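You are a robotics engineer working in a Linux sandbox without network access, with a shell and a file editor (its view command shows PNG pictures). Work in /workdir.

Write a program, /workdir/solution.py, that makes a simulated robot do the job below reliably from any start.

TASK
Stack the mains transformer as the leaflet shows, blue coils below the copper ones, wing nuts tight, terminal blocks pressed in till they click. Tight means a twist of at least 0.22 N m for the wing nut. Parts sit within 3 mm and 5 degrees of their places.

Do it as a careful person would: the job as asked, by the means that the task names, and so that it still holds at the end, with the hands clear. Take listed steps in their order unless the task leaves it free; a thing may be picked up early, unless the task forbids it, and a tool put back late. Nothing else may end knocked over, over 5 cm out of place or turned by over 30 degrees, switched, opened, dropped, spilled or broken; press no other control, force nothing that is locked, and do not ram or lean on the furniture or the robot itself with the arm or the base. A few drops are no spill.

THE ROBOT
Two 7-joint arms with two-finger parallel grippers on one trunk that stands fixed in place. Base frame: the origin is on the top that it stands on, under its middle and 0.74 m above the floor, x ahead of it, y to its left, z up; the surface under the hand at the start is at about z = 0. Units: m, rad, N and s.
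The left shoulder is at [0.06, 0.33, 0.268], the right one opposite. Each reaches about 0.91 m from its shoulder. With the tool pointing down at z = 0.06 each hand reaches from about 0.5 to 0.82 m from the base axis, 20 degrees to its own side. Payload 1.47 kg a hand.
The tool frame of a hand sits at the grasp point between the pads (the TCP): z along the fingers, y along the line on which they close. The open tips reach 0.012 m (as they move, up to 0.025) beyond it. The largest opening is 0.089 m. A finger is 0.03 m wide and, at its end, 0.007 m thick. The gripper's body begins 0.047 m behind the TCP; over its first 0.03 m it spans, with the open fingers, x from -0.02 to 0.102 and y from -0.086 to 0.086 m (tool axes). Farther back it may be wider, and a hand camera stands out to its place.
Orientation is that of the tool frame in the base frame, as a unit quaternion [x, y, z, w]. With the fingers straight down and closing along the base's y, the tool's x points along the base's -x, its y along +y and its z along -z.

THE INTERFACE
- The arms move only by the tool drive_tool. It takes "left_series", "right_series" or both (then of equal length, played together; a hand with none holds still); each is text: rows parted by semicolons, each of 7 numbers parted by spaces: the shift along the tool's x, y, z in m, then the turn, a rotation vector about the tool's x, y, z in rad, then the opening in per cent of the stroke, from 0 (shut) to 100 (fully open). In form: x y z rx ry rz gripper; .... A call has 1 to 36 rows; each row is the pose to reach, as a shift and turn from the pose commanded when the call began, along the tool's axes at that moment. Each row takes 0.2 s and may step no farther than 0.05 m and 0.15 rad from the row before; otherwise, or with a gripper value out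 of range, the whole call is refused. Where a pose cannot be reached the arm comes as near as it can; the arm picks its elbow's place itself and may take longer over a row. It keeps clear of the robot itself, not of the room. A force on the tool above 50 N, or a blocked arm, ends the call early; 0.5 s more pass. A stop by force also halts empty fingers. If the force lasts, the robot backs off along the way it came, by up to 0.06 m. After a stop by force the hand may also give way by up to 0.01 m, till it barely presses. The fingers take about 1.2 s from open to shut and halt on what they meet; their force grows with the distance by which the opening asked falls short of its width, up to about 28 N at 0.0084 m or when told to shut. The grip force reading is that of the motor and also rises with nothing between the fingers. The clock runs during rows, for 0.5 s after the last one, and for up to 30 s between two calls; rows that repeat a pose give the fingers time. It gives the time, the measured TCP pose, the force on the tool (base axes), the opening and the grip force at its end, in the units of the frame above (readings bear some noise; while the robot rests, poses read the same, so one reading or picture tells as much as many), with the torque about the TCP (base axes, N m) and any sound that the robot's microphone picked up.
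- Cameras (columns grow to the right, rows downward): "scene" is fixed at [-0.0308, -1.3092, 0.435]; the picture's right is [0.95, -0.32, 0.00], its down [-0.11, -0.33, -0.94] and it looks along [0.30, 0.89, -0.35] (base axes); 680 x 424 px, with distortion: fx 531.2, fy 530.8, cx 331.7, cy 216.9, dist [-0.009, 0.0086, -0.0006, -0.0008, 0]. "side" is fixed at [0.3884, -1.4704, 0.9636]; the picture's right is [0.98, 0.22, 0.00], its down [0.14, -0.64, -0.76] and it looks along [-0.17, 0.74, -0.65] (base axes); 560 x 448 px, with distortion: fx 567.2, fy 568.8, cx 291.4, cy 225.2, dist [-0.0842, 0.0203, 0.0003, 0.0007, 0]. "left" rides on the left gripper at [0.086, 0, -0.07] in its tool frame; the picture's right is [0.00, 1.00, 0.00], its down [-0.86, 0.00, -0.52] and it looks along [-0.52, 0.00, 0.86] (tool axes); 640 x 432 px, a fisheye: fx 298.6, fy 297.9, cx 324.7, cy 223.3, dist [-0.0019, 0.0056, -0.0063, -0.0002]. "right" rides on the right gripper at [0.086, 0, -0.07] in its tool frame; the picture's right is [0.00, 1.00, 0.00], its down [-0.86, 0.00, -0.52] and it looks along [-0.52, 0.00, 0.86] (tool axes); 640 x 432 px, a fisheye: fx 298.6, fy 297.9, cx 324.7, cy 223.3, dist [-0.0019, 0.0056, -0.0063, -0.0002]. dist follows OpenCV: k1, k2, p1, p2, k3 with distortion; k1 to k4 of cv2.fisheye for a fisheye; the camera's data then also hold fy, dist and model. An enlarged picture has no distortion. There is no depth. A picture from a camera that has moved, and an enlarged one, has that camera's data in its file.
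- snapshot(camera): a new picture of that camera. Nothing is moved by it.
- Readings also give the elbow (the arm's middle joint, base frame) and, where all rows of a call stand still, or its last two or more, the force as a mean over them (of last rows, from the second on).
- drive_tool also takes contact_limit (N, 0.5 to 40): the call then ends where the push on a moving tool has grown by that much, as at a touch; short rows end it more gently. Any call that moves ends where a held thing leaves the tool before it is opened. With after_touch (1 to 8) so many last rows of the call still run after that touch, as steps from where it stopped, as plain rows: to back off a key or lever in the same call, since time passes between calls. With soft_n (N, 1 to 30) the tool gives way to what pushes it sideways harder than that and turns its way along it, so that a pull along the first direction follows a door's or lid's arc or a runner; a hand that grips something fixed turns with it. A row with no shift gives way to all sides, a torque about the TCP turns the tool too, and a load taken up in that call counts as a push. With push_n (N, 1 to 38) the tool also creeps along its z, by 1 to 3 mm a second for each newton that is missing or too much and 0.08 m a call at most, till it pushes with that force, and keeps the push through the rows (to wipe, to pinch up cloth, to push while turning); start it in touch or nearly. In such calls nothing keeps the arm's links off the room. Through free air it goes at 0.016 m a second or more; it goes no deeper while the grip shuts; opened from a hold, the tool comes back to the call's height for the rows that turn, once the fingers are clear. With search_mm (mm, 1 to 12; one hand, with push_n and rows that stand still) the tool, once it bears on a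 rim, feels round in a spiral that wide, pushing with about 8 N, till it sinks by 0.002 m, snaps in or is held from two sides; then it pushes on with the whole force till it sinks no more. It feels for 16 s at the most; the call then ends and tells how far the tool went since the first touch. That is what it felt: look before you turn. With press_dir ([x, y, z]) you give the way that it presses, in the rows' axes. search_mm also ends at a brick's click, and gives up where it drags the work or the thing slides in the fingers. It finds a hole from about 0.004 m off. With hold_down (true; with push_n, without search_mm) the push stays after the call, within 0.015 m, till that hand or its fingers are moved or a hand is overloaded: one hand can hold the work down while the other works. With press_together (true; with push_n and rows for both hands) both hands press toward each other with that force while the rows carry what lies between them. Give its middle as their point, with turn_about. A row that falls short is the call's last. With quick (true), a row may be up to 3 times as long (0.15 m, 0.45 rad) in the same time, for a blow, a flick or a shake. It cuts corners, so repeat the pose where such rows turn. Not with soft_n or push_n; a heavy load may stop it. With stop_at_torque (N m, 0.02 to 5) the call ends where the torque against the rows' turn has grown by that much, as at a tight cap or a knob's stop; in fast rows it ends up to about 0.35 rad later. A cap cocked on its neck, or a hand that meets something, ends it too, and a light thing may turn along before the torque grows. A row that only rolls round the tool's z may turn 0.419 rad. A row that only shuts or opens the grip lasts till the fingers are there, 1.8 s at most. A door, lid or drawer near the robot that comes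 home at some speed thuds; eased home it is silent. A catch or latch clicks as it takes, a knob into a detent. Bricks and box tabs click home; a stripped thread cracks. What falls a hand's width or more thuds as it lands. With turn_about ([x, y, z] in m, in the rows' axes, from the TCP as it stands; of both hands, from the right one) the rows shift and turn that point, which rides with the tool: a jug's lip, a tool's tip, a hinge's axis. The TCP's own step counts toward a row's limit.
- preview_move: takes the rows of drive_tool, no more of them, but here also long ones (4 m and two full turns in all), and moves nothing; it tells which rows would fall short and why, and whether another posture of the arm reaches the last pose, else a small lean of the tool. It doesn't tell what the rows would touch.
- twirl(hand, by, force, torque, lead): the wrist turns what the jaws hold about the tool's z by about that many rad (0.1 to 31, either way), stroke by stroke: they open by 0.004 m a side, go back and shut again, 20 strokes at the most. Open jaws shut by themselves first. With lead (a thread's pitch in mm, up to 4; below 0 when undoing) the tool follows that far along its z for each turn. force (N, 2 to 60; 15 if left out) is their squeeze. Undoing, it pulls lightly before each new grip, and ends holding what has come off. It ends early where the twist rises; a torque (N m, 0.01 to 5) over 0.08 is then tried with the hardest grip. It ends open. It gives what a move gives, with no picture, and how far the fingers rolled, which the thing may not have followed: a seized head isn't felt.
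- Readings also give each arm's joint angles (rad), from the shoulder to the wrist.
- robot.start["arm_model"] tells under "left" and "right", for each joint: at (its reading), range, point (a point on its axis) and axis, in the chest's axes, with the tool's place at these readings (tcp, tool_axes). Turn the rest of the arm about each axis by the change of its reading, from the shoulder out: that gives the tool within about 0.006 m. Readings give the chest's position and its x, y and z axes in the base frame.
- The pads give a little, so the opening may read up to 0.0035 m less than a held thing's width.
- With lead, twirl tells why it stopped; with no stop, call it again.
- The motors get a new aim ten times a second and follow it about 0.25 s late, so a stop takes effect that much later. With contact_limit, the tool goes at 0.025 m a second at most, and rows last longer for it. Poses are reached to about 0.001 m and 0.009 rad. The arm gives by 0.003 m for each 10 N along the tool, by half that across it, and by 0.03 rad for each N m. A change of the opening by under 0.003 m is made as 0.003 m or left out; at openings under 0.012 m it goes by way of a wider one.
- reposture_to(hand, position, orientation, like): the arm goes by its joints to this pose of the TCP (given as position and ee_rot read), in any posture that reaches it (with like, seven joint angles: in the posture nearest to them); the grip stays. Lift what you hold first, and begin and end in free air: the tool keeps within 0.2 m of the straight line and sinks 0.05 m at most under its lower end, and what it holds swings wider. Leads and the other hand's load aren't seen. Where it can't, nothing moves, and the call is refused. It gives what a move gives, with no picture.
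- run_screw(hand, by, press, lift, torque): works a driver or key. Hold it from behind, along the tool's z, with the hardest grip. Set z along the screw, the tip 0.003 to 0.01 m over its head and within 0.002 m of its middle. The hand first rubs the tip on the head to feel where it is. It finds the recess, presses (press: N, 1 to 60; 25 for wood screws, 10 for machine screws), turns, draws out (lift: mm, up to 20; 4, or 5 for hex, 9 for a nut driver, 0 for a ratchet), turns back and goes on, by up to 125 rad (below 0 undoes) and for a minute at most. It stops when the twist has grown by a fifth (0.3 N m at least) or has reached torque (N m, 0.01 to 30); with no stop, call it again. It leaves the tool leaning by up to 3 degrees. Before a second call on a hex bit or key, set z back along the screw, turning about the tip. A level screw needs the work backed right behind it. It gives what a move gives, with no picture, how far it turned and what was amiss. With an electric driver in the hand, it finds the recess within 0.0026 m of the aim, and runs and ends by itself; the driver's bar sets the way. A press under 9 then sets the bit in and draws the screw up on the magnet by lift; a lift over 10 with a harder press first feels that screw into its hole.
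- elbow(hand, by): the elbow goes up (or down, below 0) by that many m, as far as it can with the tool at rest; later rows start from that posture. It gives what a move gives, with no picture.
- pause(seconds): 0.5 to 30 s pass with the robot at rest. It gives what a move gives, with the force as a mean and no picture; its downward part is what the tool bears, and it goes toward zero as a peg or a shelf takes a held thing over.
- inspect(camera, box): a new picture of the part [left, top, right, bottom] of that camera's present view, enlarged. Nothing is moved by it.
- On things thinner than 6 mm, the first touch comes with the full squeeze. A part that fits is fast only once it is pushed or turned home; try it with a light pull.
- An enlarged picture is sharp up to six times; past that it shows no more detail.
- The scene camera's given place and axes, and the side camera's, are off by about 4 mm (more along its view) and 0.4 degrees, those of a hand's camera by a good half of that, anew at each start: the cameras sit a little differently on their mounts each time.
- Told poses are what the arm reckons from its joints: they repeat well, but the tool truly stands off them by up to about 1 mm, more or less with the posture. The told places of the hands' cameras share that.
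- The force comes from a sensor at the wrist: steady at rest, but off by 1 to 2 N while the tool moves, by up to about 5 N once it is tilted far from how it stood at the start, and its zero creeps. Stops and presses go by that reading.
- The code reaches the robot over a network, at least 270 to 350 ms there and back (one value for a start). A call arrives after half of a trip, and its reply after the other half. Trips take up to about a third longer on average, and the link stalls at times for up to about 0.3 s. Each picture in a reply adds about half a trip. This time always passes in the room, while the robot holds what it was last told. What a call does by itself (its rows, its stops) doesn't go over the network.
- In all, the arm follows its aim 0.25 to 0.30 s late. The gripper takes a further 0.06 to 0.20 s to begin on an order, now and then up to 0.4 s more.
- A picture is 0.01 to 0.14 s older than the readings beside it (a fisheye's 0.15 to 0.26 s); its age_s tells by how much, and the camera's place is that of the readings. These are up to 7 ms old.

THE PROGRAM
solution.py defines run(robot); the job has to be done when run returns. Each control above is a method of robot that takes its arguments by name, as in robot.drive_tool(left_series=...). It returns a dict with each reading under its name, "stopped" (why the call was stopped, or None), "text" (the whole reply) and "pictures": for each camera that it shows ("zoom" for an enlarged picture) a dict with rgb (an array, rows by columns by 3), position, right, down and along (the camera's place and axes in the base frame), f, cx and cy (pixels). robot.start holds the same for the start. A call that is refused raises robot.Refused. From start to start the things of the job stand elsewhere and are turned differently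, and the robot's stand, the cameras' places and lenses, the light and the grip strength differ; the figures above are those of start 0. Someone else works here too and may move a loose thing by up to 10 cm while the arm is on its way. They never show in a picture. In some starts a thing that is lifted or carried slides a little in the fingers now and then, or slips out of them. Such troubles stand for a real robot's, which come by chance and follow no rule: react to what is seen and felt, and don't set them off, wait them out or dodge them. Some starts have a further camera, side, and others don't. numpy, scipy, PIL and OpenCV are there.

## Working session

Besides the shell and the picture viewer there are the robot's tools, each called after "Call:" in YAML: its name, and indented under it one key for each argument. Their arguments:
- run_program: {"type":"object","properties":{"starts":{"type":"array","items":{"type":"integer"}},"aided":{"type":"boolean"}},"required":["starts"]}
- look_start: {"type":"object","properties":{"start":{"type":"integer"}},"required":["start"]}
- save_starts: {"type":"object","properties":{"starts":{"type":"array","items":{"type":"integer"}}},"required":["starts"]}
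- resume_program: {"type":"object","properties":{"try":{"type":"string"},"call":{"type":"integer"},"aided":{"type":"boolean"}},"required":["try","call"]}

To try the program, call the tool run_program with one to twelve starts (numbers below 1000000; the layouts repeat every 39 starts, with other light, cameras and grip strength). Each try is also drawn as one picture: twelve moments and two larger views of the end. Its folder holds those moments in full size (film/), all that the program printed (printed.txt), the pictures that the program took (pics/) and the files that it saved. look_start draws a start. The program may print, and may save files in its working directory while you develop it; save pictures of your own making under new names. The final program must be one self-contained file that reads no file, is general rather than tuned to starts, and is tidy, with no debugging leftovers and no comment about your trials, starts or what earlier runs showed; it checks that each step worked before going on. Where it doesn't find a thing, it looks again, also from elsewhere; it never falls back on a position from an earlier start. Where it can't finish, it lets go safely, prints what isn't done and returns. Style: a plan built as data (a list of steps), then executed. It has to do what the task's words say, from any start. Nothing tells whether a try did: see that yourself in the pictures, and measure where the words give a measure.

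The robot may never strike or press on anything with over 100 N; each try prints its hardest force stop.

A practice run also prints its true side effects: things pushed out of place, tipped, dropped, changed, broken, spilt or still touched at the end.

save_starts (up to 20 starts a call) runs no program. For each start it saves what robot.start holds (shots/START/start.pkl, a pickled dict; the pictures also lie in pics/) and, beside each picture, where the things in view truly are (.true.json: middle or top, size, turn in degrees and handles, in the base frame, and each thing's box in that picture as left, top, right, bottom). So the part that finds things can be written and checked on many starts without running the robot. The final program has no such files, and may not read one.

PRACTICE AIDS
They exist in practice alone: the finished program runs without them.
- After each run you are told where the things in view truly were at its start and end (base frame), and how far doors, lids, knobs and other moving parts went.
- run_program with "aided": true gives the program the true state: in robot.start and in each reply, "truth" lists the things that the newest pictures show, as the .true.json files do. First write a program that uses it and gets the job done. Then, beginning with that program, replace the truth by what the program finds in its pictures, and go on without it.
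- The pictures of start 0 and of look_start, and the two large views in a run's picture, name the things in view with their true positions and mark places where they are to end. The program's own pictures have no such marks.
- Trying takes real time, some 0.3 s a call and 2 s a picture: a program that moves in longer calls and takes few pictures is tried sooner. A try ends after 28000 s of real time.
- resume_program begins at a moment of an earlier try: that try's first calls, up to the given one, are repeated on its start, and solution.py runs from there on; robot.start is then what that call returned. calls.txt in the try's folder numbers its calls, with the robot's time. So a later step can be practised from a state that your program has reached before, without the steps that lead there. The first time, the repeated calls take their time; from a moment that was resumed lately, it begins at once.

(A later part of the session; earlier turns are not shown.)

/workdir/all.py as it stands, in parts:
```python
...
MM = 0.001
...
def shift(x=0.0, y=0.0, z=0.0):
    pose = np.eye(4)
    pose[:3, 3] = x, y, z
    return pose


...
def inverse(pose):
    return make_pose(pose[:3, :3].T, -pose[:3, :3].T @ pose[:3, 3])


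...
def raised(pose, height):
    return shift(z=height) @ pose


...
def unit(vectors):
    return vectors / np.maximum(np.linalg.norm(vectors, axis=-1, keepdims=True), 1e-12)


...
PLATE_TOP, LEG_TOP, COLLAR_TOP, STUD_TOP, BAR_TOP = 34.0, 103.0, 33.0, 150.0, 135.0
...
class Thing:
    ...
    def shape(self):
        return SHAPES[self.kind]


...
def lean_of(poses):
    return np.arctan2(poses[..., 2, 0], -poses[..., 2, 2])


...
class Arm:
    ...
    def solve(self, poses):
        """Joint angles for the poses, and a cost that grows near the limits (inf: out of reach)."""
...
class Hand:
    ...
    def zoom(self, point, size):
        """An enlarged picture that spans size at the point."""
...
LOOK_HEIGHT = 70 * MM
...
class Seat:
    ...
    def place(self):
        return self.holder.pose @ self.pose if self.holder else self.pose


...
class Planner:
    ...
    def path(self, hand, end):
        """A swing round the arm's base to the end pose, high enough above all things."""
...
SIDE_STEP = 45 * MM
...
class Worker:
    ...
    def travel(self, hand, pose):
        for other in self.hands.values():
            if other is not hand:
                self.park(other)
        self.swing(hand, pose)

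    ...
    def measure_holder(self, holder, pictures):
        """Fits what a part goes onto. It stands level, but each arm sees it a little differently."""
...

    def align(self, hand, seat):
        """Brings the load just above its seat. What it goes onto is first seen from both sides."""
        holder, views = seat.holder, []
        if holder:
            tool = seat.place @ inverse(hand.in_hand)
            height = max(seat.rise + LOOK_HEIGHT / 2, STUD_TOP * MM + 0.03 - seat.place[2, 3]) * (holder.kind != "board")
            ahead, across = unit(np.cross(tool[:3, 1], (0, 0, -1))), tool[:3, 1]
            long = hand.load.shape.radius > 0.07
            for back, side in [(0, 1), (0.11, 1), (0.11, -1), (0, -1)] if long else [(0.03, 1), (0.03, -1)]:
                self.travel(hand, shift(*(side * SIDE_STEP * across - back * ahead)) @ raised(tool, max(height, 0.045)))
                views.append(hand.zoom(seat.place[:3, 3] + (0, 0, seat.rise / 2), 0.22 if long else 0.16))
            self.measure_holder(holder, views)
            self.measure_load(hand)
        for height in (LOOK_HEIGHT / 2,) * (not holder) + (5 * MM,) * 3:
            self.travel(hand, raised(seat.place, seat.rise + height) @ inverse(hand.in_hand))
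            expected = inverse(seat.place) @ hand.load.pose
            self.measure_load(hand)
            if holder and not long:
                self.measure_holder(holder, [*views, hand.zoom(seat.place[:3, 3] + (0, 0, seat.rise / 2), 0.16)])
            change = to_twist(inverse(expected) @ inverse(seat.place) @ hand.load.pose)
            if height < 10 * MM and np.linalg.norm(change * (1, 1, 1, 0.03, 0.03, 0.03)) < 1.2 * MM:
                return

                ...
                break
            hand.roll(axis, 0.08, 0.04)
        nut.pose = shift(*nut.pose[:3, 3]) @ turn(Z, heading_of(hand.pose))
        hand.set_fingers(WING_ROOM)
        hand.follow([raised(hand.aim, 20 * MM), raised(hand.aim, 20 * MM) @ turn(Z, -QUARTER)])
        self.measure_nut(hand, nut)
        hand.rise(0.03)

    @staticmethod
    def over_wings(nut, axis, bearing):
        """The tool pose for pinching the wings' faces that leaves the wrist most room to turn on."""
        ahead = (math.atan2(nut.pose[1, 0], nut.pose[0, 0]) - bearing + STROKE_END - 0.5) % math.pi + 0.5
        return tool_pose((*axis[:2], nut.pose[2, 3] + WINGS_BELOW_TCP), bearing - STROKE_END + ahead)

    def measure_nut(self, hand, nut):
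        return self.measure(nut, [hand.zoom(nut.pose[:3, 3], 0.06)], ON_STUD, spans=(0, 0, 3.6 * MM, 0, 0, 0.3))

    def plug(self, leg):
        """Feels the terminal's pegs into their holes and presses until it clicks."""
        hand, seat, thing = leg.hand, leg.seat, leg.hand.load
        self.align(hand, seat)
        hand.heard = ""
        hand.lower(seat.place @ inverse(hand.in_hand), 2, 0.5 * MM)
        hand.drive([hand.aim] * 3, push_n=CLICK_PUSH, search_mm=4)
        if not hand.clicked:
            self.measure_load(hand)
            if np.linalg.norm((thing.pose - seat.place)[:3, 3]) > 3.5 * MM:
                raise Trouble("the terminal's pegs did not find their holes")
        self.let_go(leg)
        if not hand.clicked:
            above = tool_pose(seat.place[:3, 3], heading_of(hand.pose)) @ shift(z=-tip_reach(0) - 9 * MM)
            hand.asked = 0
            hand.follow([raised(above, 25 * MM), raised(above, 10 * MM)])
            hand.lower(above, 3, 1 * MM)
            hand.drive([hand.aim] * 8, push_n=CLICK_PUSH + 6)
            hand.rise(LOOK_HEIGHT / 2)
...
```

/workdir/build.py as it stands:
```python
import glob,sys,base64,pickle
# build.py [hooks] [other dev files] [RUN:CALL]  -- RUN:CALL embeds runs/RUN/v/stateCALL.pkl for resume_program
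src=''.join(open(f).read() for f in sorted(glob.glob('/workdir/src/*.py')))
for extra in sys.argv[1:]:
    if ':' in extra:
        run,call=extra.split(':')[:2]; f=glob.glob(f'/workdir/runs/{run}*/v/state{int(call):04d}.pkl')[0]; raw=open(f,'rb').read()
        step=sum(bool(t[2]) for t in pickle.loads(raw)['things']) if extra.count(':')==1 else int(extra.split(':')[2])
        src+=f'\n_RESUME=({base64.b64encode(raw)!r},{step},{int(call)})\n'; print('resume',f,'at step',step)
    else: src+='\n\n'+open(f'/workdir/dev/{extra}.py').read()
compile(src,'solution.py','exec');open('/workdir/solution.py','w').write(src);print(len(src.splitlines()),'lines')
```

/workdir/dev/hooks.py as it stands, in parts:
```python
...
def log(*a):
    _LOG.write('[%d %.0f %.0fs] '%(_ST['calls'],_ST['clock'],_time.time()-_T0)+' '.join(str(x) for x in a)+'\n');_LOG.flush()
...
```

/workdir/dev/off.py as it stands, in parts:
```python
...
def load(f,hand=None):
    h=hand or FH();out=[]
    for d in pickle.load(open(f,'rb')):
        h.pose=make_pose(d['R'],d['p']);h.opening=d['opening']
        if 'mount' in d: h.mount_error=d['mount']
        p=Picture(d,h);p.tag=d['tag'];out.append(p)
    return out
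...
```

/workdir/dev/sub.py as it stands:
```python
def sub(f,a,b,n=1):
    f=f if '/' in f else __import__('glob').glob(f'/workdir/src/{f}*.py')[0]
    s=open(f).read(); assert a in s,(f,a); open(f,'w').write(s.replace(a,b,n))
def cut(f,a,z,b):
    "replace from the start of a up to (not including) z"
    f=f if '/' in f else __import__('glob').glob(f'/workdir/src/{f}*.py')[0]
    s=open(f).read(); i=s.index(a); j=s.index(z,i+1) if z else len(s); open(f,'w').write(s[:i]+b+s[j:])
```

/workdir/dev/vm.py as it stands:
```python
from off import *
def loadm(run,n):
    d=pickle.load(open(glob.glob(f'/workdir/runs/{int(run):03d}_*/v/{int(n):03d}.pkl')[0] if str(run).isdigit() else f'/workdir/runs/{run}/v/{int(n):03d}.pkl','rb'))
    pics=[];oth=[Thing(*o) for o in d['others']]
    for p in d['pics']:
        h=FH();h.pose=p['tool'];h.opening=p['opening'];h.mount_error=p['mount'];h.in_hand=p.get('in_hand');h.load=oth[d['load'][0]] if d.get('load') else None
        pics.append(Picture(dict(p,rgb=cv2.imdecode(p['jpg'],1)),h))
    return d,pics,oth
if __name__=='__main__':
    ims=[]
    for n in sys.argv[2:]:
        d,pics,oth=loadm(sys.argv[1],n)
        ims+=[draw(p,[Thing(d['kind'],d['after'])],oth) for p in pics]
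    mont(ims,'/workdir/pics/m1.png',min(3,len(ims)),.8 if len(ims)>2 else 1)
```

```bash
cd /workdir && cut -c1-190 runs/031_start1/log.txt | grep -v 'False s0.[0-5]' | head -150
```

```text
[587 0 10s] LEG nut (442.8 -277.0 8.0 y-29.8 t18.3) right w38 (440.3 -281.3 25.2 h-120 l-0) -> (303.1 -183.3 161.1 h-82 l90) last 8.2s
[589 1248 13s]    . drive r 32  (440.2 -281.2 95.4 h-120 l0) op 49.5 g0 F [0.6, 0.1, 0.9] Tz 0.0 q3 1.5 q7 1.4  
[590 1248 14s]   measure#1 nut True s0.95 (442.5 -277.1 8.0 y-29.8 t18.3) moved [-0.28 -0.08 -0.  ] 0.0deg
[590 1248 14s]   measure#3 nut True s0.61 (442.4 -276.9 8.0 y-32.4 t0.0) moved [-0.4   0.05  0.  ] 2.6deg
[591 1251 15s]    . drive r 2  (439.9 -281.3 69.3 h-120 l-0) op 49.5 g0 F [0.4, 0.0, 0.9] Tz 0.0 q3 1.5 q7 1.4  
[592 1254 15s]    . drive r 15 {'contact_limit': 3} (440.3 -282.1 29.4 h-120 l-0) op 49.5 g0 F [0.4, 0.1, 0.8] Tz 0.0 q3 1.7 q7 1.3  
[593 1259 16s]    . drive r 18 {'contact_limit': 2} (440.2 -281.6 23.1 h-120 l-0) op 49.5 g0 F [0.5, 0.2, 1.5] Tz 0.0 q3 1.7 q7 1.3 stopped in row 17 (right): contact's line, as far along as
[594 1260 17s]    . drive r 2  (440.3 -281.8 24.5 h-120 l-0) op 37.5 g24 F [1.5, 0.1, 3.5] Tz 0.0 q3 1.7 q7 1.3  
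[595 1262 17s]    . drive r 2  (439.8 -281.7 63.0 h-120 l-0) op 37.5 g24 F [0.4, 0.0, 0.6] Tz -0.01 q3 1.6 q7 1.4  
[595 1262 17s]  > put
[597 1268 20s]    . drive r 18  (254.4 -160.6 205.8 h-82 l90) op 37.5 g24 F [0.6, -0.1, 1.2] Tz -0.08 q3 2.5 q7 2.6  
[600 1271 21s]    . drive r 6  (343.6 -148.1 206.6 h-82 l90) op 37.5 g24 F [0.4, 0.0, 1.1] Tz -0.06 q3 2.4 q7 2.5  
[601 1271 23s] TROUBLE in measure_holder : the core is not seen where it was
[601 1271 23s]  > put
[603 1275 24s]    . drive r 6  (254.6 -159.6 205.9 h-82 l90) op 37.5 g24 F [0.6, -0.1, 1.1] Tz -0.08 q3 2.5 q7 2.6  
[606 1278 26s]    . drive r 6  (344.7 -148.3 206.9 h-82 l90) op 37.5 g24 F [0.4, -0.1, 1.1] Tz -0.05 q3 2.4 q7 2.5  
[607 1278 28s] TROUBLE in measure_holder : the core is not seen where it was
[607 1278 32s]  > put
[609 1289 35s]    . drive r 21  (444.3 -275.8 59.8 h0 l0) op 37.5 g24 F [0.6, 0.0, 0.7] Tz -0.01 q3 1.6 q7 1.0  
[610 1289 36s]   measure#8 nut True s0.94 (439.5 -275.8 43.6 y89.8 t18.5) moved [ 0.29 -0.03  0.38] 1.4deg
[610 1289 36s]   LOAD nut held [ 0.    0.07 -0.03] [-0.24  0.11  0.16]
[612 1292 37s]    . drive r 4  (445.6 -276.0 29.9 h-0 l-0) op 37.5 g24 F [0.4, -0.1, 0.6] Tz 0.0 q3 1.5 q7 1.0  
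[613 1292 38s]   measure#9 nut True s0.85 (440.6 -276.1 14.0 y89.8 t18.7) moved [ 0.19 -0.16  0.59] 1.9deg
[613 1292 38s]   LOAD nut held [-0.15  0.2  -0.18] [-0.29  0.15  0.09]
[614 1295 38s]    . drive r 8 {'contact_limit': 3} (445.9 -275.5 24.8 h-0 l-0) op 37.5 g24 F [0.5, -0.2, 1.4] Tz 0.0 q3 1.4 q7 1.0 stopped in row 8 (right): contact's line, as far along as t
[615 1296 39s]    . drive r 3 {'contact_limit': 3} (445.9 -275.6 24.8 h-0 l-0) op 37.5 g24 F [0.3, -0.5, 1.4] Tz 0.0 q3 1.4 q7 1.0 stopped in row 3 (right): contact's line, as far along as t
[616 1298 40s]    . drive r 2  (445.9 -275.5 24.8 h-0 l-0) op 44.0 g0 F [0.5, 0.1, 0.9] Tz 0.0 q3 1.4 q7 1.0  
[617 1299 40s]    . drive r 2  (446.1 -275.6 59.6 h-0 l-0) op 44.0 g0 F [0.4, 0.0, 0.6] Tz -0.01 q3 1.6 q7 1.0  
[618 1301 40s]    . drive r 2  (446.1 -275.6 59.5 h-0 l-0) op 62.0 g0 F [0.5, 0.0, 0.5] Tz -0.01 q3 1.5 q7 1.0  
[619 1301 41s]   measure#10 nut True s0.78 (440.3 -276.1 8.0 y90.2 t18.3) moved [ 0.29 -0.41  0.01] 0.2deg
[619 1301 41s] TROUBLE in deliver : a new grip is needed
[619 1301 50s] LEG nut (440.3 -276.1 8.0 y90.2 t18.3) right w38 (445.3 -276.1 25.2 h0 l0) -> (303.5 -183.2 161.3 h-82 l90) last 8.4s
[621 1312 52s]    . drive r 4  (445.9 -276.4 95.1 h-0 l-0) op 50.0 g0 F [0.6, 0.0, 0.6] Tz -0.01 q3 1.7 q7 0.9  
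[622 1312 53s]   measure#13 nut True s0.90 (440.5 -276.2 8.0 y90.5 t18.3) moved [ 0.19 -0.05 -0.  ] 0.3deg
[623 1315 53s]    . drive r 2  (445.5 -276.6 70.0 h1 l0) op 50.0 g0 F [0.4, 0.2, 0.9] Tz 0.0 q3 1.6 q7 0.9  
[624 1318 54s]    . drive r 15 {'contact_limit': 3} (445.8 -276.0 28.9 h1 l0) op 50.0 g0 F [0.4, 0.0, 0.8] Tz 0.0 q3 1.4 q7 1.0  
[625 1322 55s]    . drive r 17 {'contact_limit': 2} (445.6 -275.9 23.1 h1 l0) op 50.0 g0 F [0.3, 0.0, 1.0] Tz -0.01 q3 1.4 q7 1.0 stopped in row 16 (right): contact's line, as far along as t
[626 1325 55s]    . drive r 2  (446.3 -275.5 24.8 h1 l0) op 38.0 g24 F [0.6, -0.1, 4.9] Tz 0.0 q3 1.4 q7 1.0  
[627 1326 56s]    . drive r 2  (445.3 -275.4 63.1 h1 l0) op 38.0 g23 F [0.5, 0.1, 0.4] Tz -0.01 q3 1.6 q7 1.0  
[627 1326 56s]  > put
[629 1332 58s]    . drive r 21  (254.9 -159.9 206.2 h-82 l90) op 38.0 g23 F [0.5, -0.1, 0.9] Tz -0.07 q3 2.5 q7 2.6  
[632 1334 59s]    . drive r 6  (344.6 -147.8 207.8 h-82 l90) op 38.0 g23 F [0.5, -0.1, 0.7] Tz -0.08 q3 2.5 q7 2.5  
[633 1334 61s] TROUBLE in measure_holder : the core is not seen where it was
[633 1334 61s]  > put
[635 1338 62s]    . drive r 6  (254.0 -160.5 207.5 h-82 l90) op 38.0 g23 F [0.6, -0.1, 0.9] Tz -0.09 q3 2.5 q7 2.6  
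[638 1341 63s]    . drive r 6  (344.5 -147.2 207.1 h-82 l90) op 38.0 g24 F [0.4, -0.2, 0.8] Tz -0.05 q3 2.5 q7 2.5  
[639 1341 65s] TROUBLE in measure_holder : the core is not seen where it was
[639 1341 69s]  > put
[641 1352 72s]    . drive r 21  (445.2 -275.9 59.2 h-0 l0) op 38.0 g24 F [0.4, 0.0, 0.6] Tz 0.0 q3 1.5 q7 1.0  
[642 1352 72s]   measure#20 nut True s0.88 (440.1 -276.1 43.1 y90.0 t17.9) moved [ 0.72 -0.19  0.7 ] 0.5deg
[642 1352 72s]   LOAD nut held [ 0.    0.15 -0.07] [ 0.23  0.   -0.  ]
[644 1355 73s]    . drive r 4  (446.3 -275.0 30.3 h0 l0) op 38.0 g24 F [0.5, 0.0, 0.6] Tz 0.0 q3 1.4 q7 1.0  
[645 1355 74s]   measure#21 nut True s0.82 (441.2 -275.4 14.1 y90.5 t18.5) moved [ 0.7  -0.24  0.6 ] 0.3deg
[645 1355 74s]   LOAD nut held [ 0.05  0.22 -0.03] [0.15 0.06 0.01]
[646 1358 75s]    . drive r 8 {'contact_limit': 3} (446.3 -275.8 24.6 h-0 l0) op 38.0 g23 F [0.6, 0.1, 0.9] Tz 0.0 q3 1.4 q7 1.0 stopped in row 8 (right): contact's line, as far along as the
[647 1359 75s]    . drive r 2  (446.3 -275.8 24.6 h-0 l0) op 43.2 g0 F [0.1, -0.1, 0.7] Tz 0.0 q3 1.4 q7 1.0  
[648 1360 75s]    . drive r 2  (445.4 -275.5 59.8 h-0 l0) op 43.2 g0 F [0.4, 0.0, 0.1] Tz -0.01 q3 1.5 q7 1.0  
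[649 1362 76s]    . drive r 2  (445.6 -275.6 59.6 h-0 l0) op 62.5 g0 F [0.5, -0.1, 0.4] Tz -0.01 q3 1.5 q7 1.0  
[650 1362 77s]   measure#22 nut True s0.80 (441.0 -276.1 8.0 y90.1 t18.3) moved [ 0.98 -0.35  0.01] 0.1deg
[650 1362 77s] TROUBLE in deliver : a new grip is needed
[650 1362 84s] LEG nut (441.0 -276.1 8.0 y90.1 t18.3) right w38 (446.0 -276.1 25.2 h0 l0) -> (303.5 -183.2 161.3 h-82 l90) last 7.5s
[652 1372 86s]    . drive r 4  (446.9 -276.4 95.2 h0 l-0) op 49.3 g0 F [0.5, -0.1, 0.7] Tz 0.0 q3 1.7 q7 0.9  
[653 1372 87s]   measure#25 nut True s0.92 (440.6 -276.2 8.0 y90.5 t18.3) moved [-0.33 -0.1  -0.  ] 0.3deg
[654 1375 88s]    . drive r 2  (446.0 -276.6 69.6 h0 l-0) op 49.3 g0 F [0.4, -0.1, 1.0] Tz 0.0 q3 1.6 q7 0.9  
[655 1379 88s]    . drive r 15 {'contact_limit': 3} (446.0 -276.0 29.1 h0 l-0) op 49.3 g0 F [0.5, 0.0, 0.8] Tz 0.0 q3 1.4 q7 1.0  
[656 1382 89s]    . drive r 17 {'contact_limit': 2} (445.8 -275.9 23.1 h0 l-0) op 49.3 g0 F [0.5, 0.0, 1.0] Tz 0.0 q3 1.4 q7 1.0 stopped in row 16 (right): contact's line, as far along as th
[657 1384 90s]    . drive r 2  (446.1 -276.0 24.8 h0 l0) op 38.0 g24 F [0.5, 0.6, 4.2] Tz -0.01 q3 1.4 q7 1.0  
[658 1386 90s]    . drive r 2  (445.3 -276.6 63.0 h0 l0) op 38.0 g24 F [0.6, 0.0, 0.3] Tz -0.01 q3 1.6 q7 0.9  
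[658 1386 90s]  > put
[660 1391 92s]    . drive r 21  (255.2 -160.1 206.0 h-82 l90) op 37.5 g23 F [0.7, -0.1, 1.0] Tz -0.1 q3 2.5 q7 2.6  
[663 1394 94s]    . drive r 6  (343.5 -147.5 207.5 h-82 l90) op 37.5 g24 F [0.6, -0.3, 0.8] Tz -0.07 q3 2.4 q7 2.5  
[664 1394 95s] TROUBLE in measure_holder : the core is not seen where it was
[664 1394 95s]  > put
[666 1398 97s]    . drive r 6  (254.8 -160.5 206.8 h-82 l90) op 37.5 g24 F [0.7, -0.2, 1.0] Tz -0.11 q3 2.5 q7 2.6  
[669 1401 98s]    . drive r 6  (344.4 -147.8 207.3 h-82 l90) op 37.5 g24 F [0.5, -0.1, 0.9] Tz -0.07 q3 2.4 q7 2.4  
[670 1401 100s] TROUBLE in measure_holder : the core is not seen where it was
[670 1401 104s]  > put
[672 1412 107s]    . drive r 21  (444.8 -275.6 59.4 h0 l0) op 37.5 g24 F [0.4, -0.2, 0.4] Tz 0.0 q3 1.6 q7 1.0  
[673 1412 108s]   measure#32 nut True s0.87 (439.9 -275.8 43.5 y89.9 t18.4) moved [ 0.63 -0.23  0.83] 0.9deg
[673 1412 108s]   LOAD nut held [-0.1   0.19 -0.18] [-0.12  0.22  0.11]
[675 1414 109s]    . drive r 4  (445.5 -275.8 29.5 h0 l-0) op 37.5 g23 F [0.6, 0.0, 0.4] Tz 0.0 q3 1.5 q7 1.0  
[676 1414 109s]   measure#33 nut True s0.82 (440.4 -276.0 13.4 y90.0 t18.5) moved [ 0.54 -0.27  0.65] 1.1deg
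[676 1414 109s]   LOAD nut held [-0.05  0.26 -0.13] [-0.13  0.21  0.12]
[677 1418 110s]    . drive r 8 {'contact_limit': 3} (446.0 -275.6 24.9 h0 l-0) op 37.5 g24 F [0.4, 0.0, 1.1] Tz 0.0 q3 1.4 q7 1.0 stopped in row 8 (right): contact's line, as far along as th
[678 1419 111s]    . drive r 3 {'contact_limit': 3} (446.1 -275.6 24.9 h0 l-0) op 37.5 g24 F [0.3, -0.3, 1.1] Tz 0.0 q3 1.4 q7 1.0 stopped in row 3 (right): contact's line, as far along as t
[679 1420 111s]    . drive r 2  (446.1 -275.6 24.9 h0 l-0) op 44.0 g0 F [0.4, -0.2, 0.6] Tz 0.0 q3 1.4 q7 1.0  
[680 1422 111s]    . drive r 2  (446.0 -275.8 59.3 h0 l-0) op 44.0 g0 F [0.4, 0.1, 0.5] Tz -0.01 q3 1.5 q7 1.0  
[681 1423 112s]    . drive r 2  (445.8 -275.7 59.3 h0 l-0) op 62.0 g0 F [0.5, 0.0, 0.4] Tz -0.01 q3 1.5 q7 1.0  
[682 1423 113s]   measure#34 nut True s0.79 (440.6 -276.1 8.0 y89.9 t18.3) moved [ 0.63 -0.36  0.  ] 0.1deg
[682 1423 113s] TROUBLE in deliver : a new grip is needed
[682 1423 121s] LEG nut (440.6 -276.1 8.0 y89.9 t18.3) right w38 (445.6 -276.1 25.2 h-0 l0) -> (303.5 -183.2 161.3 h-82 l90) last 7.7s
[684 1434 123s]    . drive r 4  (445.8 -275.4 94.8 h-0 l-0) op 50.0 g0 F [0.3, -0.1, 0.4] Tz 0.0 q3 1.7 q7 0.9  
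[685 1434 123s]   measure#37 nut True s0.91 (440.5 -276.0 8.0 y90.1 t18.3) moved [-0.13  0.06 -0.  ] 0.2deg
[686 1436 124s]    . drive r 2  (445.7 -276.0 70.0 h0 l-0) op 50.0 g0 F [0.4, -0.1, 0.6] Tz 0.0 q3 1.6 q7 1.0  
[687 1440 125s]    . drive r 15 {'contact_limit': 3} (446.0 -276.6 29.6 h-0 l-0) op 50.0 g0 F [0.6, 0.0, 0.7] Tz 0.0 q3 1.4 q7 1.0  
[688 1444 126s]    . drive r 18 {'contact_limit': 2} (445.7 -276.3 23.0 h-0 l-0) op 50.0 g0 F [0.2, 0.1, 1.1] Tz 0.0 q3 1.4 q7 1.0 stopped in row 18 (right): contact's line, as far along as 
[689 1446 127s]    . drive r 2  (446.1 -275.9 24.4 h-0 l0) op 38.0 g24 F [1.2, -0.8, 3.3] Tz 0.01 q3 1.4 q7 1.0  
[690 1448 127s]    . drive r 2  (445.7 -276.5 62.7 h-0 l-0) op 38.0 g24 F [0.5, -0.1, 0.1] Tz 0.0 q3 1.6 q7 1.0  
[690 1448 127s]  > put
[692 1453 129s]    . drive r 21  (253.9 -160.6 206.2 h-82 l90) op 38.0 g24 F [0.6, -0.2, 0.9] Tz -0.09 q3 2.5 q7 2.6  
[695 1456 131s]    . drive r 6  (344.2 -148.3 207.4 h-82 l90) op 38.0 g24 F [0.6, -0.3, 0.8] Tz -0.08 q3 2.5 q7 2.5  
[696 1456 133s] TROUBLE in measure_holder : the core is not seen where it was
[696 1456 133s]  > put
[698 1460 134s]    . drive r 6  (255.1 -160.5 206.7 h-82 l90) op 38.0 g24 F [0.7, -0.1, 0.7] Tz -0.09 q3 2.5 q7 2.6  
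[701 1463 135s]    . drive r 6  (343.8 -148.1 206.3 h-82 l90) op 38.0 g24 F [0.5, -0.2, 0.6] Tz -0.07 q3 2.5 q7 2.5  
[702 1463 137s] TROUBLE in measure_holder : the core is not seen where it was
[702 1463 141s]  > put
[704 1474 144s]    . drive r 21  (444.6 -275.8 59.6 h-0 l0) op 38.0 g24 F [0.5, 0.2, 0.2] Tz 0.0 q3 1.6 q7 1.0  
[705 1474 145s]   measure#44 nut True s0.88 (439.7 -276.1 43.8 y89.7 t18.4) moved [ 0.68 -0.23  0.56] 0.9deg
[705 1474 145s]   LOAD nut held [ 0.05  0.19 -0.01] [-0.07  0.24  0.03]
[707 1476 146s]    . drive r 4  (445.8 -275.4 29.3 h-0 l-0) op 38.0 g24 F [0.5, -0.1, 0.4] Tz 0.0 q3 1.4 q7 1.0  
[708 1476 147s]   measure#45 nut True s0.83 (440.6 -275.5 13.5 y89.7 t18.5) moved [ 0.49 -0.09  0.52] 1.0deg
[708 1476 147s]   LOAD nut held [-0.    0.08 -0.08] [-0.04  0.21  0.02]
[709 1480 148s]    . drive r 8 {'contact_limit': 3} (446.2 -275.3 24.7 h-0 l-0) op 38.0 g24 F [0.6, 0.0, 0.8] Tz 0.01 q3 1.4 q7 1.0 stopped in row 8 (right): contact's line, as far along as 
[710 1481 148s]    . drive r 3 {'contact_limit': 3} (446.3 -275.2 24.7 h-0 l-0) op 38.0 g24 F [0.3, 0.0, 1.0] Tz 0.01 q3 1.4 q7 1.0 stopped in row 3 (right): contact's line, as far along as 
[711 1483 148s]    . drive r 2  (446.4 -275.2 24.7 h-0 l-0) op 44.5 g0 F [0.5, 0.0, 0.5] Tz 0.0 q3 1.4 q7 1.0  
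[712 1484 149s]    . drive r 2  (445.9 -275.3 59.4 h-0 l-0) op 44.0 g0 F [0.5, 0.2, 0.3] Tz 0.01 q3 1.5 q7 1.0  
[713 1486 149s]    . drive r 2  (446.0 -275.3 59.2 h-0 l-0) op 62.5 g0 F [0.5, -0.2, 0.4] Tz 0.0 q3 1.5 q7 1.0  
[714 1486 150s]   measure#46 nut True s0.79 (440.1 -275.7 8.0 y89.3 t18.3) moved [0.1  0.04 0.01] 0.7deg
[714 1486 150s] TROUBLE in deliver : a new grip is needed
[714 1486 158s] LEG nut (440.1 -275.7 8.0 y89.3 t18.3) right w38 (445.1 -275.8 25.2 h-1 l0) -> (303.5 -183.2 161.3 h-82 l90) last 7.6s
[716 1496 160s]    . drive r 4  (445.8 -276.1 94.9 h-1 l0) op 50.5 g0 F [0.3, 0.1, 0.4] Tz 0.0 q3 1.7 q7 0.9  
[717 1496 160s]   measure#49 nut True s0.91 (440.4 -275.7 8.0 y89.6 t18.3) moved [ 0.3  -0.05 -0.  ] 0.3deg
[718 1499 161s]    . drive r 2  (445.2 -276.2 69.8 h-0 l0) op 50.5 g0 F [0.5, 0.0, 0.7] Tz 0.0 q3 1.6 q7 1.0  
[719 1502 162s]    . drive r 15 {'contact_limit': 3} (445.8 -275.0 29.6 h-0 l0) op 50.5 g0 F [0.5, 0.2, 0.5] Tz 0.0 q3 1.4 q7 1.0  
[720 1506 163s]    . drive r 18 {'contact_limit': 2} (445.8 -275.1 23.0 h-0 l0) op 50.5 g0 F [0.6, -0.1, 0.7] Tz 0.0 q3 1.4 q7 1.0 stopped in row 17 (right): contact's line, as far along as 
[721 1508 163s]    . drive r 2  (446.4 -275.2 24.6 h-0 l0) op 37.5 g23 F [1.4, -0.2, 4.7] Tz 0.0 q3 1.4 q7 1.0  
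[722 1510 164s]    . drive r 2  (445.5 -275.4 62.9 h-0 l-0) op 37.5 g24 F [0.5, 0.0, 0.3] Tz -0.01 q3 1.6 q7 1.0  
[722 1510 164s]  > put
[724 1515 166s]    . drive r 21  (255.4 -160.2 206.7 h-82 l90) op 37.5 g24 F [0.5, -0.1, 0.8] Tz -0.07 q3 2.5 q7 2.6  
[727 1518 167s]    . drive r 6  (343.6 -148.4 207.7 h-82 l90) op 37.5 g24 F [0.3, -0.1, 0.8] Tz -0.03 q3 2.5 q7 2.5  
[728 1518 169s] TROUBLE in measure_holder : the core is not seen where it was
[728 1518 169s]  > put
[730 1522 170s]    . drive r 6  (255.5 -160.5 207.7 h-82 l90) op 37.5 g24 F [0.8, -0.1, 0.8] Tz -0.11 q3 2.5 q7 2.6  
[733 1525 172s]    . drive r 6  (344.2 -147.6 207.6 h-82 l90) op 37.5 g24 F [0.6, -0.1, 0.8] Tz -0.07 q3 2.5 q7 2.5  
[734 1525 173s] TROUBLE in measure_holder : the core is not seen where it was
[734 1525 178s]  > put
[736 1536 181s]    . drive r 21  (445.2 -275.3 58.7 h0 l0) op 37.5 g24 F [0.5, 0.4, 0.4] Tz 0.01 q3 1.5 q7 1.0  
[737 1536 182s]   measure#56 nut True s0.90 (439.8 -275.5 43.0 y90.2 t18.5) moved [ 0.58 -0.24  0.86] 1.6deg
[737 1536 182s]   LOAD nut held [-0.11  0.27 -0.18] [-0.13  0.1   0.08]
[739 1539 182s]    . drive r 4  (446.3 -275.2 30.0 h-0 l0) op 37.5 g24 F [0.6, -0.2, 0.4] Tz 0.0 q3 1.4 q7 1.0  
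[740 1539 183s]   measure#57 nut True s0.79 (440.5 -275.0 13.6 y89.9 t18.5) moved [0.21 0.19 0.16] 0.6deg
[740 1539 183s]   measure#58 nut True s0.82 (440.6 -275.0 13.6 y90.0 t18.7) moved [0.07 0.   0.06] 0.3deg
[740 1539 183s]   LOAD nut held [ 0.03 -0.18  0.01] [-0.16  0.1  -0.03]
[741 1542 184s]    . drive r 8 {'contact_limit': 3} (446.1 -275.4 24.8 h-0 l0) op 37.5 g23 F [0.5, 0.1, 1.1] Tz 0.01 q3 1.4 q7 1.0 stopped in row 8 (right): contact's line, as far along as t
[742 1544 185s]    . drive r 3 {'contact_limit': 3} (446.1 -275.4 24.8 h-0 l0) op 37.5 g23 F [0.5, 0.1, 1.3] Tz 0.0 q3 1.4 q7 1.0 stopped in row 3 (right): contact's line, as far along as th
[743 1546 185s]    . drive r 2  (446.5 -275.5 24.7 h-0 l-0) op 44.0 g0 F [0.4, 0.1, 0.5] Tz 0.0 q3 1.4 q7 1.0  
[744 1547 185s]    . drive r 2  (446.7 -275.3 59.9 h-0 l-0) op 44.0 g0 F [0.5, 0.1, 0.4] Tz 0.0 q3 1.5 q7 1.0  
[745 1548 186s]    . drive r 2  (446.7 -275.4 59.6 h-0 l-0) op 62.0 g0 F [0.4, 0.1, 0.4] Tz 0.0 q3 1.5 q7 1.0  
[746 1548 187s]   measure#59 nut True s0.79 (440.2 -275.9 8.0 y90.8 t18.3) moved [ 0.19 -0.21  0.  ] 0.8deg
```

```bash
cd /workdir && grep -m3 'core False' runs/031_start1/log.txt | cut -c1-150; cd dev && python3 vm.py 31 4
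```

```text
[601 1271 23s]   measure#4 core False s0.34 (382.1 -173.1 0.0 y19.6 t0.0) moved [0. 0. 0.] 0.0deg
[601 1271 23s]   measure#5 core False s0.00 (382.1 -173.1 0.0 y19.6 t0.0) moved [0. 0. 0.] 0.0deg
[607 1278 27s]   measure#6 core False s0.11 (382.1 -173.1 0.0 y19.6 t0.0) moved [0. 0. 0.] 0.0deg
```

View /workdir/pics/m1.png

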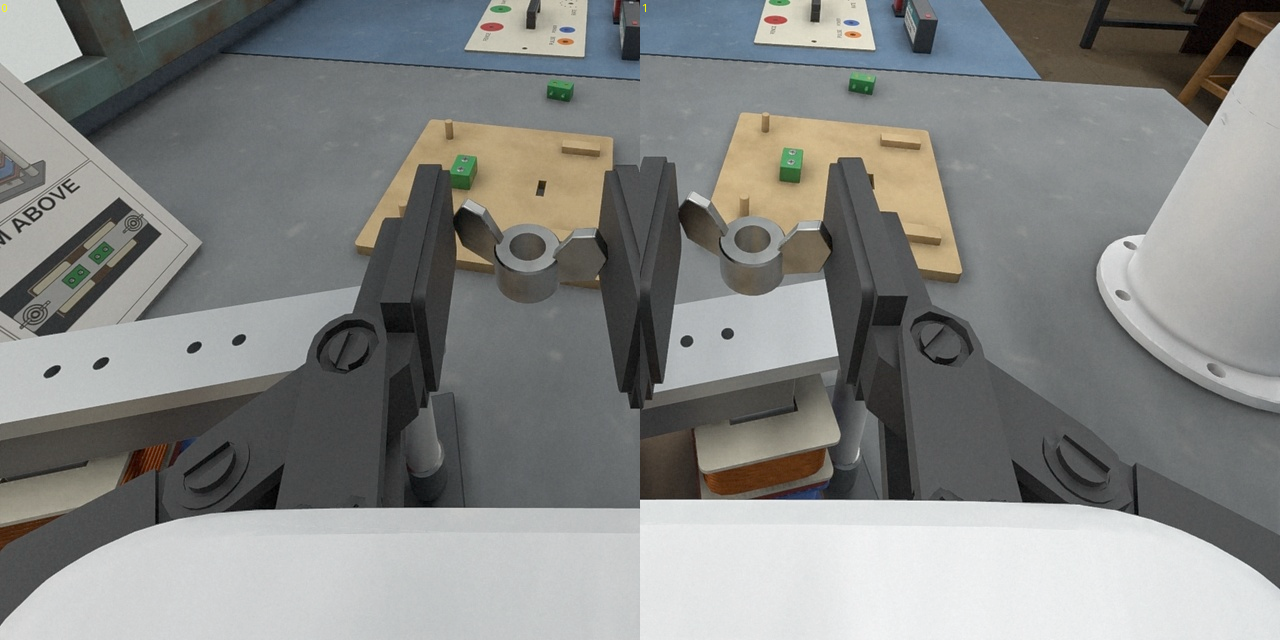

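```bash
cd /workdir && python3 - <<'EOF'
import sys;sys.path.append('dev')
from sub import *
cut('g','    def align(self, hand, seat):','            self.measure_holder(holder, views)','''    @staticmethod
    def viewpoint(hand, seat, back, side):
        """A tool pose above the seat, to one side and drawn back about so far, that is within reach."""
        tool = seat.place @ inverse(hand.in_hand)
        height = max(seat.rise + LOOK_HEIGHT / 2, STUD_TOP * MM + 0.03 - seat.place[2, 3])
        tool = raised(tool, max(height * (seat.holder.kind != "board"), 0.045))
        ahead, across = unit(np.cross(tool[:3, Y], (0, 0, -1))), tool[:3, Y]
        back += 0.11 * max(math.sin(lean_of(tool)), 0) ** 2
        poses = np.array([shift(*(side * share * SIDE_STEP * across - (back - less) * ahead)) @ tool
                          for less in (0, 0.03, -0.03, 0.06, back) for share in (1, 0.5)] + [tool])
        return poses[np.isfinite(hand.arm.solve(poses)[1]).argmax()]

    def align(self, hand, seat):
        """Brings the load just above its seat. What it goes onto is first seen from both sides."""
        holder, views, long = seat.holder, [], hand.load.shape.radius > 0.07
        if holder:
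            for back, side in [(0, 1), (0.11, 1), (0.11, -1), (0, -1)] if long else [(0.03, 1), (0.03, -1)]:
                self.travel(hand, self.viewpoint(hand, seat, back, side))
                views.append(hand.zoom(seat.place[:3, 3] + (0, 0, seat.rise / 2), 0.22 if long else 0.16))
''')
EOF
cat >> dev/hooks.py <<'EOF'
LEGS_A_PART=_LEGS if '_LEGS' in globals() else LEGS_A_PART
EOF
echo 'LEGS_A_PART=3' > dev/few.py
cat > dev/lg.sh <<'EOF'
#!/bin/bash
# lg.sh RUN [startS]: log without drive lines and failed alternatives
grep -h -v -E '\] +\. |nut False s0.[0-5]' /workdir/runs/$(printf %03d $1)_${2:-*}/log.txt | cut -c1-150
EOF
cat > dev/ld.sh <<'EOF'
#!/bin/bash
# ld.sh RUN FROM TO [startS]: all log lines of calls FROM..TO, shortened
awk -v a=$2 -v b=$3 '{c=substr($1,2)+0} c>=a && c<=b' /workdir/runs/$(printf %03d $1)_${4:-*}/log.txt | grep -v 'nut False s0.[0-5]' | sed -E 's/^\[([0-9]+) [0-9]+ [0-9]+s\] +/\1 /; s/ q3 [-0-9.]+//; s/stopped in row/stop/; s/: contact.*//; s/contact_limit/cl/; s/drive //' | cut -c1-${W:-150}
EOF
chmod +x dev/*.sh; python3 build.py hooks few 028:585:15
```

```text
resume /workdir/runs/028_start1/v/state0585.pkl at step 15
1871 lines
```

Call:
resume_program:
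  try: "028_start1"
  call: 585

```text
start 1: the program ran to its end; ended at 1646 s after 213 calls; force stops 0; side effects: none; picture: runs/032_start1/film.png
truly, at the start (base frame, m): transformer core middle [0.382, -0.173, 0.075], turned -160.0 degrees; iron yoke middle [0.438, 0.223, 0.012], turned -134.0 degrees; clamp bar middle [0.215, -0.109, 0.016], turned -106.0 degrees; fibre spacer middle [0.371, 0.069, 0.02], turned -116.0 degrees; primary coil middle [0.208, 0.094, 0.014], turned 59.0 degrees; fibre spacer middle [0.333, -0.006, 0.02], turned -116.0 degrees; secondary coil middle [0.561, -0.399, 0.014], turned 38.0 degrees; stud sleeve middle [0.375, -0.37, 0.057], turned -92.0 degrees; steel washer middle [0.245, -0.365, 0.02], turned -92.0 degrees; fibre spacer middle [0.446, 0.032, 0.02], turned -116.0 degrees; primary coil middle [0.229, 0.246, 0.014], turned -28.0 degrees; fibre spacer middle [0.409, -0.043, 0.02], turned -116.0 degrees; secondary coil middle [0.147, -0.559, 0.014], turned 138.0 degrees; stud sleeve middle [0.37, -0.49, 0.057], turned -92.0 degrees; steel washer middle [0.24, -0.485, 0.02], turned -92.0 degrees; wing nut middle [0.161, -0.481, 0.008], turned -95.0 degrees
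truly, at the end (base frame, m): transformer core middle [0.381, -0.173, 0.075], turned -160.0 degrees; iron yoke middle [0.382, -0.173, 0.115], turned -160.0 degrees; clamp bar middle [0.382, -0.173, 0.131], turned 20.0 degrees; fibre spacer middle [0.346, -0.186, 0.071], turned -160.0 degrees; primary coil middle [0.417, -0.16, 0.054], turned 20.0 degrees; fibre spacer middle [0.346, -0.186, 0.037], turned 110.0 degrees; secondary coil middle [0.417, -0.16, 0.088], turned 110.0 degrees; stud sleeve middle [0.458, -0.146, 0.081], turned -50.0 degrees; steel washer middle [0.458, -0.146, 0.137], turned -57.0 degrees; fibre spacer middle [0.418, -0.16, 0.071], turned -160.0 degrees; primary coil middle [0.346, -0.186, 0.054], turned -70.0 degrees; fibre spacer middle [0.418, -0.16, 0.037], turned -160.0 degrees; secondary coil middle [0.345, -0.186, 0.088], turned -161.0 degrees; stud sleeve middle [0.306, -0.201, 0.081], turned -47.0 degrees; steel washer middle [0.305, -0.2, 0.137], turned -43.0 degrees; wing nut middle [0.305, -0.201, 0.149], turned -46.0 degrees
resumed with ['3.66 times; it has an f, cx and cy of its own', 'arm_model', 'chest axes', 'chest position', 'clock', 'pictures', 'stopped', 'text'] ['zoom']
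```

```bash
cd /workdir && dev/ld.sh 32 595 670 | head -90
```

```text
595 . r 2  (440.0 -281.3 63.1 h-120 l-0) op 37.5 g24 F [0.4, 0.0, 0.6] Tz -0.01 q7 1.4  
595 > put
597 . r 19  (240.0 -50.5 205.4 h-82 l90) op 37.5 g24 F [0.5, -0.2, 1.1] Tz -0.07 q7 2.5  
600 . r 6  (328.7 -39.1 206.3 h-82 l90) op 37.5 g24 F [0.4, -0.1, 1.0] Tz -0.05 q7 2.4  
601 measure#4 core True s0.69 (381.3 -172.9 0.5 y19.6 t0.1) moved [-0.83  0.15  0.52] 0.1deg
602 measure#5 nut True s1.04 (330.4 -55.3 202.0 y-11.1 t0.2) moved [-0.55  0.14  0.13] 0.8deg
602 LOAD nut held [-0.03  0.54 -0.07] [-0.52  0.05  0.22]
604 . r 7  (302.9 -184.4 170.0 h-82 l90) op 37.5 g24 F [0.4, 0.1, 1.3] Tz -0.05 q7 2.6  
605 measure#6 nut True s1.00 (304.7 -200.4 166.0 y-11.1 t0.3) moved [-0.43  0.39  0.44] 0.6deg
605 LOAD nut held [ 0.01  0.38 -0.05] [-0.36  0.07  0.19]
606 measure#7 core True s0.71 (381.3 -172.9 0.5 y19.6 t0.0) moved [-0.05  0.03  0.55] 0.1deg
607 . r 12 {'cl': 3} (302.9 -184.1 161.2 h-82 l90) op 37.5 g24 F [1.3, -1.1, 3.2] Tz -0.06 q7 2.6 stop 12 (right)
608 . r 2  (302.9 -183.1 161.1 h-82 l90) op 44.0 g0 F [0.5, -0.1, 1.4] Tz -0.07 q7 2.6  
609 . r 2  (302.2 -183.7 200.4 h-82 l90) op 44.0 g0 F [0.4, 0.0, 1.2] Tz -0.06 q7 2.6  
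610 . r 2  (302.3 -183.9 200.7 h-82 l90) op 62.0 g0 F [0.5, -0.1, 1.2] Tz -0.07 q7 2.6  
611 measure#8 nut True s1.02 (305.3 -200.6 156.8 y-11.3 t0.0) moved [ 0.44 -0.52  0.01] 0.9deg
613 . r 23  (184.1 -647.9 360.0 h-69 l0) op 62.0 g0 F [0.5, -0.2, 0.7] Tz 0.0 q7 1.2  
615 . l 36  (510.3 68.9 259.4 h10 l-0) op 47.5 g0 F [0.5, 0.2, -0.1] Tz -0.03 q7 0.6  
616 . l 14  (306.3 -200.9 219.1 h-11 l0) op 47.5 g0 F [-0.1, 0.2, -0.1] Tz -0.02 q7 0.8  
617 measure#9 nut True s1.08 (305.9 -201.4 155.3 y-11.0 t0.2) moved [ 0.59 -0.84 -1.49] 0.3deg
618 . l 2  (306.2 -201.3 183.2 h-11 l0) op 47.5 g0 F [0.0, 0.2, 0.0] Tz -0.03 q7 0.8  
619 . l 1  (306.2 -201.4 183.6 h-11 l0) op 47.5 g0 F [0.1, 0.3, -0.1] Tz -0.02 q7 0.8  
620 . l 2  (306.2 -201.4 183.5 h-11 l0) op 3.2 g21 F [0.0, 0.4, 0.1] Tz -0.01 q7 0.8  
621 . l 6 {'push_n': 4, 'stop_at_torque': 0.15} (305.3 -201.5 182.9 h-140 l-0) op 3.5 g22 F [-1.3, 2.8, 4.9] Tz 0.02 q7 -1.3  
622 . l 2  (305.4 -201.4 182.8 h-140 l-0) op 48.0 g0 F [-0.1, 0.2, 0.0] Tz -0.02 q7 -1.3  
623 measure#10 nut True s1.01 (305.3 -202.0 156.4 y-140.5 t0.3) moved [-0.58 -0.6   1.73] 0.6deg
624 . l 2  (306.5 -201.4 181.9 h-140 l-0) op 48.0 g0 F [0.0, 0.3, 0.1] Tz -0.01 q7 -1.3  
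625 . l 8  (306.2 -200.9 182.1 h40 l-0) op 48.0 g0 F [0.0, 0.4, 0.0] Tz -0.02 q7 1.7  
626 . l 2  (306.1 -201.2 182.0 h40 l-1) op 3.2 g22 F [0.7, -0.9, 0.2] Tz -0.02 q7 1.7  
627 . l 8 {'push_n': 4, 'stop_at_torque': 0.15} (305.5 -201.3 181.5 h-140 l-0) op 3.5 g21 F [-0.3, 1.2, 3.2] Tz 0.02 q7 -1.3  
628 . l 2  (305.8 -201.6 179.0 h-139 l0) op 48.0 g0 F [0.0, 0.1, 0.2] Tz -0.02 q7 -1.3  
629 measure#11 nut True s1.02 (305.4 -202.0 155.9 y-139.8 t0.2) moved [-0.39 -0.8   2.58] 0.2deg
630 . l 2  (305.9 -201.5 181.2 h-139 l0) op 48.0 g0 F [0.2, 0.2, -0.1] Tz -0.02 q7 -1.3  
631 . l 8  (306.1 -200.7 181.8 h41 l-0) op 48.0 g0 F [0.2, 0.0, 0.3] Tz -0.03 q7 1.7  
632 . l 2  (306.1 -201.0 181.8 h40 l-0) op 3.5 g21 F [1.0, -1.5, 0.3] Tz -0.05 q7 1.7  
633 . l 8 {'push_n': 4, 'stop_at_torque': 0.15} (305.3 -201.8 181.0 h-140 l-0) op 3.5 g21 F [-0.9, 0.9, 3.3] Tz 0.02 q7 -1.2  
634 . l 2  (305.7 -201.6 178.7 h-139 l-0) op 48.0 g0 F [0.2, 0.3, 0.1] Tz -0.02 q7 -1.2  
635 measure#12 nut True s1.08 (305.7 -202.1 155.3 y-139.2 t0.2) moved [-0.08 -1.02  2.47] 0.3deg
636 . l 2  (305.8 -200.5 181.5 h-139 l-0) op 48.0 g0 F [0.2, 0.2, 0.2] Tz -0.02 q7 -1.2  
637 . l 8  (306.1 -200.6 181.5 h41 l-0) op 48.0 g0 F [-0.2, 0.2, 0.0] Tz -0.03 q7 1.8  
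638 . l 2  (306.0 -200.8 181.5 h41 l-0) op 3.2 g21 F [0.3, -0.3, 0.1] Tz -0.01 q7 1.8  
639 . l 8 {'stop_at_torque': 0.12} (305.5 -201.4 180.7 h-140 l-0) op 3.5 g22 F [-0.1, -0.4, 0.2] Tz 0.0 q7 -1.2  
640 . l 2  (305.7 -201.3 180.7 h-140 l-0) op 47.5 g0 F [0.1, 0.0, 0.0] Tz -0.02 q7 -1.2  
641 . l 2  (305.6 -200.4 179.7 h-140 l-0) op 47.5 g0 F [0.1, 0.1, -0.2] Tz -0.02 q7 -1.2  
642 . l 8  (306.3 -200.8 179.4 h40 l-0) op 47.5 g0 F [0.0, 0.0, 0.2] Tz -0.01 q7 1.7  
643 . l 2  (306.0 -201.1 179.9 h40 l-0) op 3.2 g22 F [0.0, 0.0, 1.1] Tz -0.04 q7 1.7  
644 . l 8 {'stop_at_torque': 0.12} (305.4 -201.6 179.3 h-140 l-0) op 3.5 g21 F [-0.6, 0.2, 0.3] Tz 0.0 q7 -1.2  
645 . l 2  (305.3 -201.5 179.5 h-140 l-0) op 48.5 g0 F [-0.3, 0.2, 0.1] Tz -0.01 q7 -1.2  
646 measure#13 nut True s1.10 (305.4 -202.1 153.9 y-139.5 t0.2) moved [-0.19 -1.05  2.82] 0.3deg
647 . l 2  (305.4 -201.0 182.1 h-140 l-0) op 48.5 g0 F [-0.2, 0.1, 0.2] Tz -0.02 q7 -1.2  
648 . l 8  (305.7 -200.9 182.0 h41 l-0) op 48.5 g0 F [-0.1, 0.3, 0.3] Tz -0.01 q7 1.7  
649 . l 2  (306.0 -201.1 181.9 h40 l-0) op 3.2 g21 F [0.0, 0.0, 0.3] Tz 0.0 q7 1.7  
650 . l 8 {'stop_at_torque': 0.12} (305.5 -201.7 181.2 h-140 l-0) op 3.5 g22 F [0.1, 0.2, 0.0] Tz 0.01 q7 -1.2  
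651 . l 2  (305.4 -201.7 181.2 h-140 l-0) op 48.5 g0 F [-0.2, 0.2, 0.0] Tz -0.03 q7 -1.2  
652 . l 2  (305.5 -200.4 181.3 h-140 l-0) op 48.5 g0 F [-0.2, 0.1, 0.0] Tz -0.03 q7 -1.2  
653 . l 8  (306.0 -201.2 180.9 h40 l-1) op 48.5 g0 F [-0.2, 0.0, 0.1] Tz -0.03 q7 1.8  
654 . l 2  (306.1 -200.9 180.9 h40 l-1) op 3.2 g22 F [-1.0, 1.4, 0.4] Tz -0.01 q7 1.8  
655 . l 8 {'stop_at_torque': 0.12} (305.6 -201.5 180.2 h-140 l-0) op 3.5 g22 F [0.9, -3.0, 0.3] Tz 0.01 q7 -1.2  
656 . l 2  (305.7 -200.5 180.4 h-140 l-0) op 47.5 g0 F [0.0, 0.2, 0.3] Tz -0.03 q7 -1.2  
657 . l 2  (305.7 -201.6 180.3 h-140 l-0) op 47.5 g0 F [0.1, 0.1, 0.2] Tz -0.02 q7 -1.2  
658 . l 8  (305.4 -201.5 180.5 h40 l-0) op 47.5 g0 F [0.2, 0.2, 0.2] Tz -0.01 q7 1.8  
659 . l 2  (305.7 -201.6 180.5 h40 l-0) op 3.2 g21 F [1.0, -0.7, 0.4] Tz -0.03 q7 1.8  
660 . l 8 {'stop_at_torque': 0.12} (306.1 -201.3 180.0 h-140 l-0) op 3.5 g21 F [0.9, 0.1, 0.3] Tz 0.0 q7 -1.2  
661 . l 2  (305.8 -201.4 179.9 h-140 l-0) op 48.5 g0 F [0.0, 0.0, 0.4] Tz -0.02 q7 -1.2  
662 . l 2  (305.8 -201.4 179.9 h-140 l-0) op 48.5 g0 F [0.1, 0.1, 0.3] Tz -0.03 q7 -1.2  
663 . l 8  (305.2 -200.7 180.4 h41 l-0) op 48.5 g0 F [0.0, 0.1, 0.2] Tz -0.02 q7 1.7  
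664 . l 2  (305.9 -201.0 179.8 h40 l-0) op 3.2 g22 F [1.5, -1.9, 0.1] Tz -0.02 q7 1.7  
665 . l 8 {'stop_at_torque': 0.12} (305.6 -201.4 179.3 h-140 l-0) op 3.5 g22 F [-2.5, 0.8, 0.4] Tz 0.0 q7 -1.2  
666 . l 2  (306.2 -201.2 179.4 h-140 l-1) op 47.5 g0 F [0.3, 0.2, 0.3] Tz -0.02 q7 -1.2  
667 measure#14 nut True s1.00 (305.3 -202.1 151.5 y-140.1 t0.2) moved [-0.46 -0.76  0.42] 0.3deg
668 . l 2  (306.2 -201.2 179.4 h-140 l-1) op 47.5 g0 F [0.3, 0.2, 0.3] Tz -0.02 q7 -1.2  
669 . l 8  (305.1 -201.4 179.3 h40 l-0) op 47.5 g0 F [-0.2, 0.1, 0.3] Tz -0.01 q7 1.8  
670 . l 2  (305.6 -201.4 179.6 h40 l-1) op 3.2 g22 F [0.5, -0.2, 0.1] Tz -0.01 q7 1.7  
```

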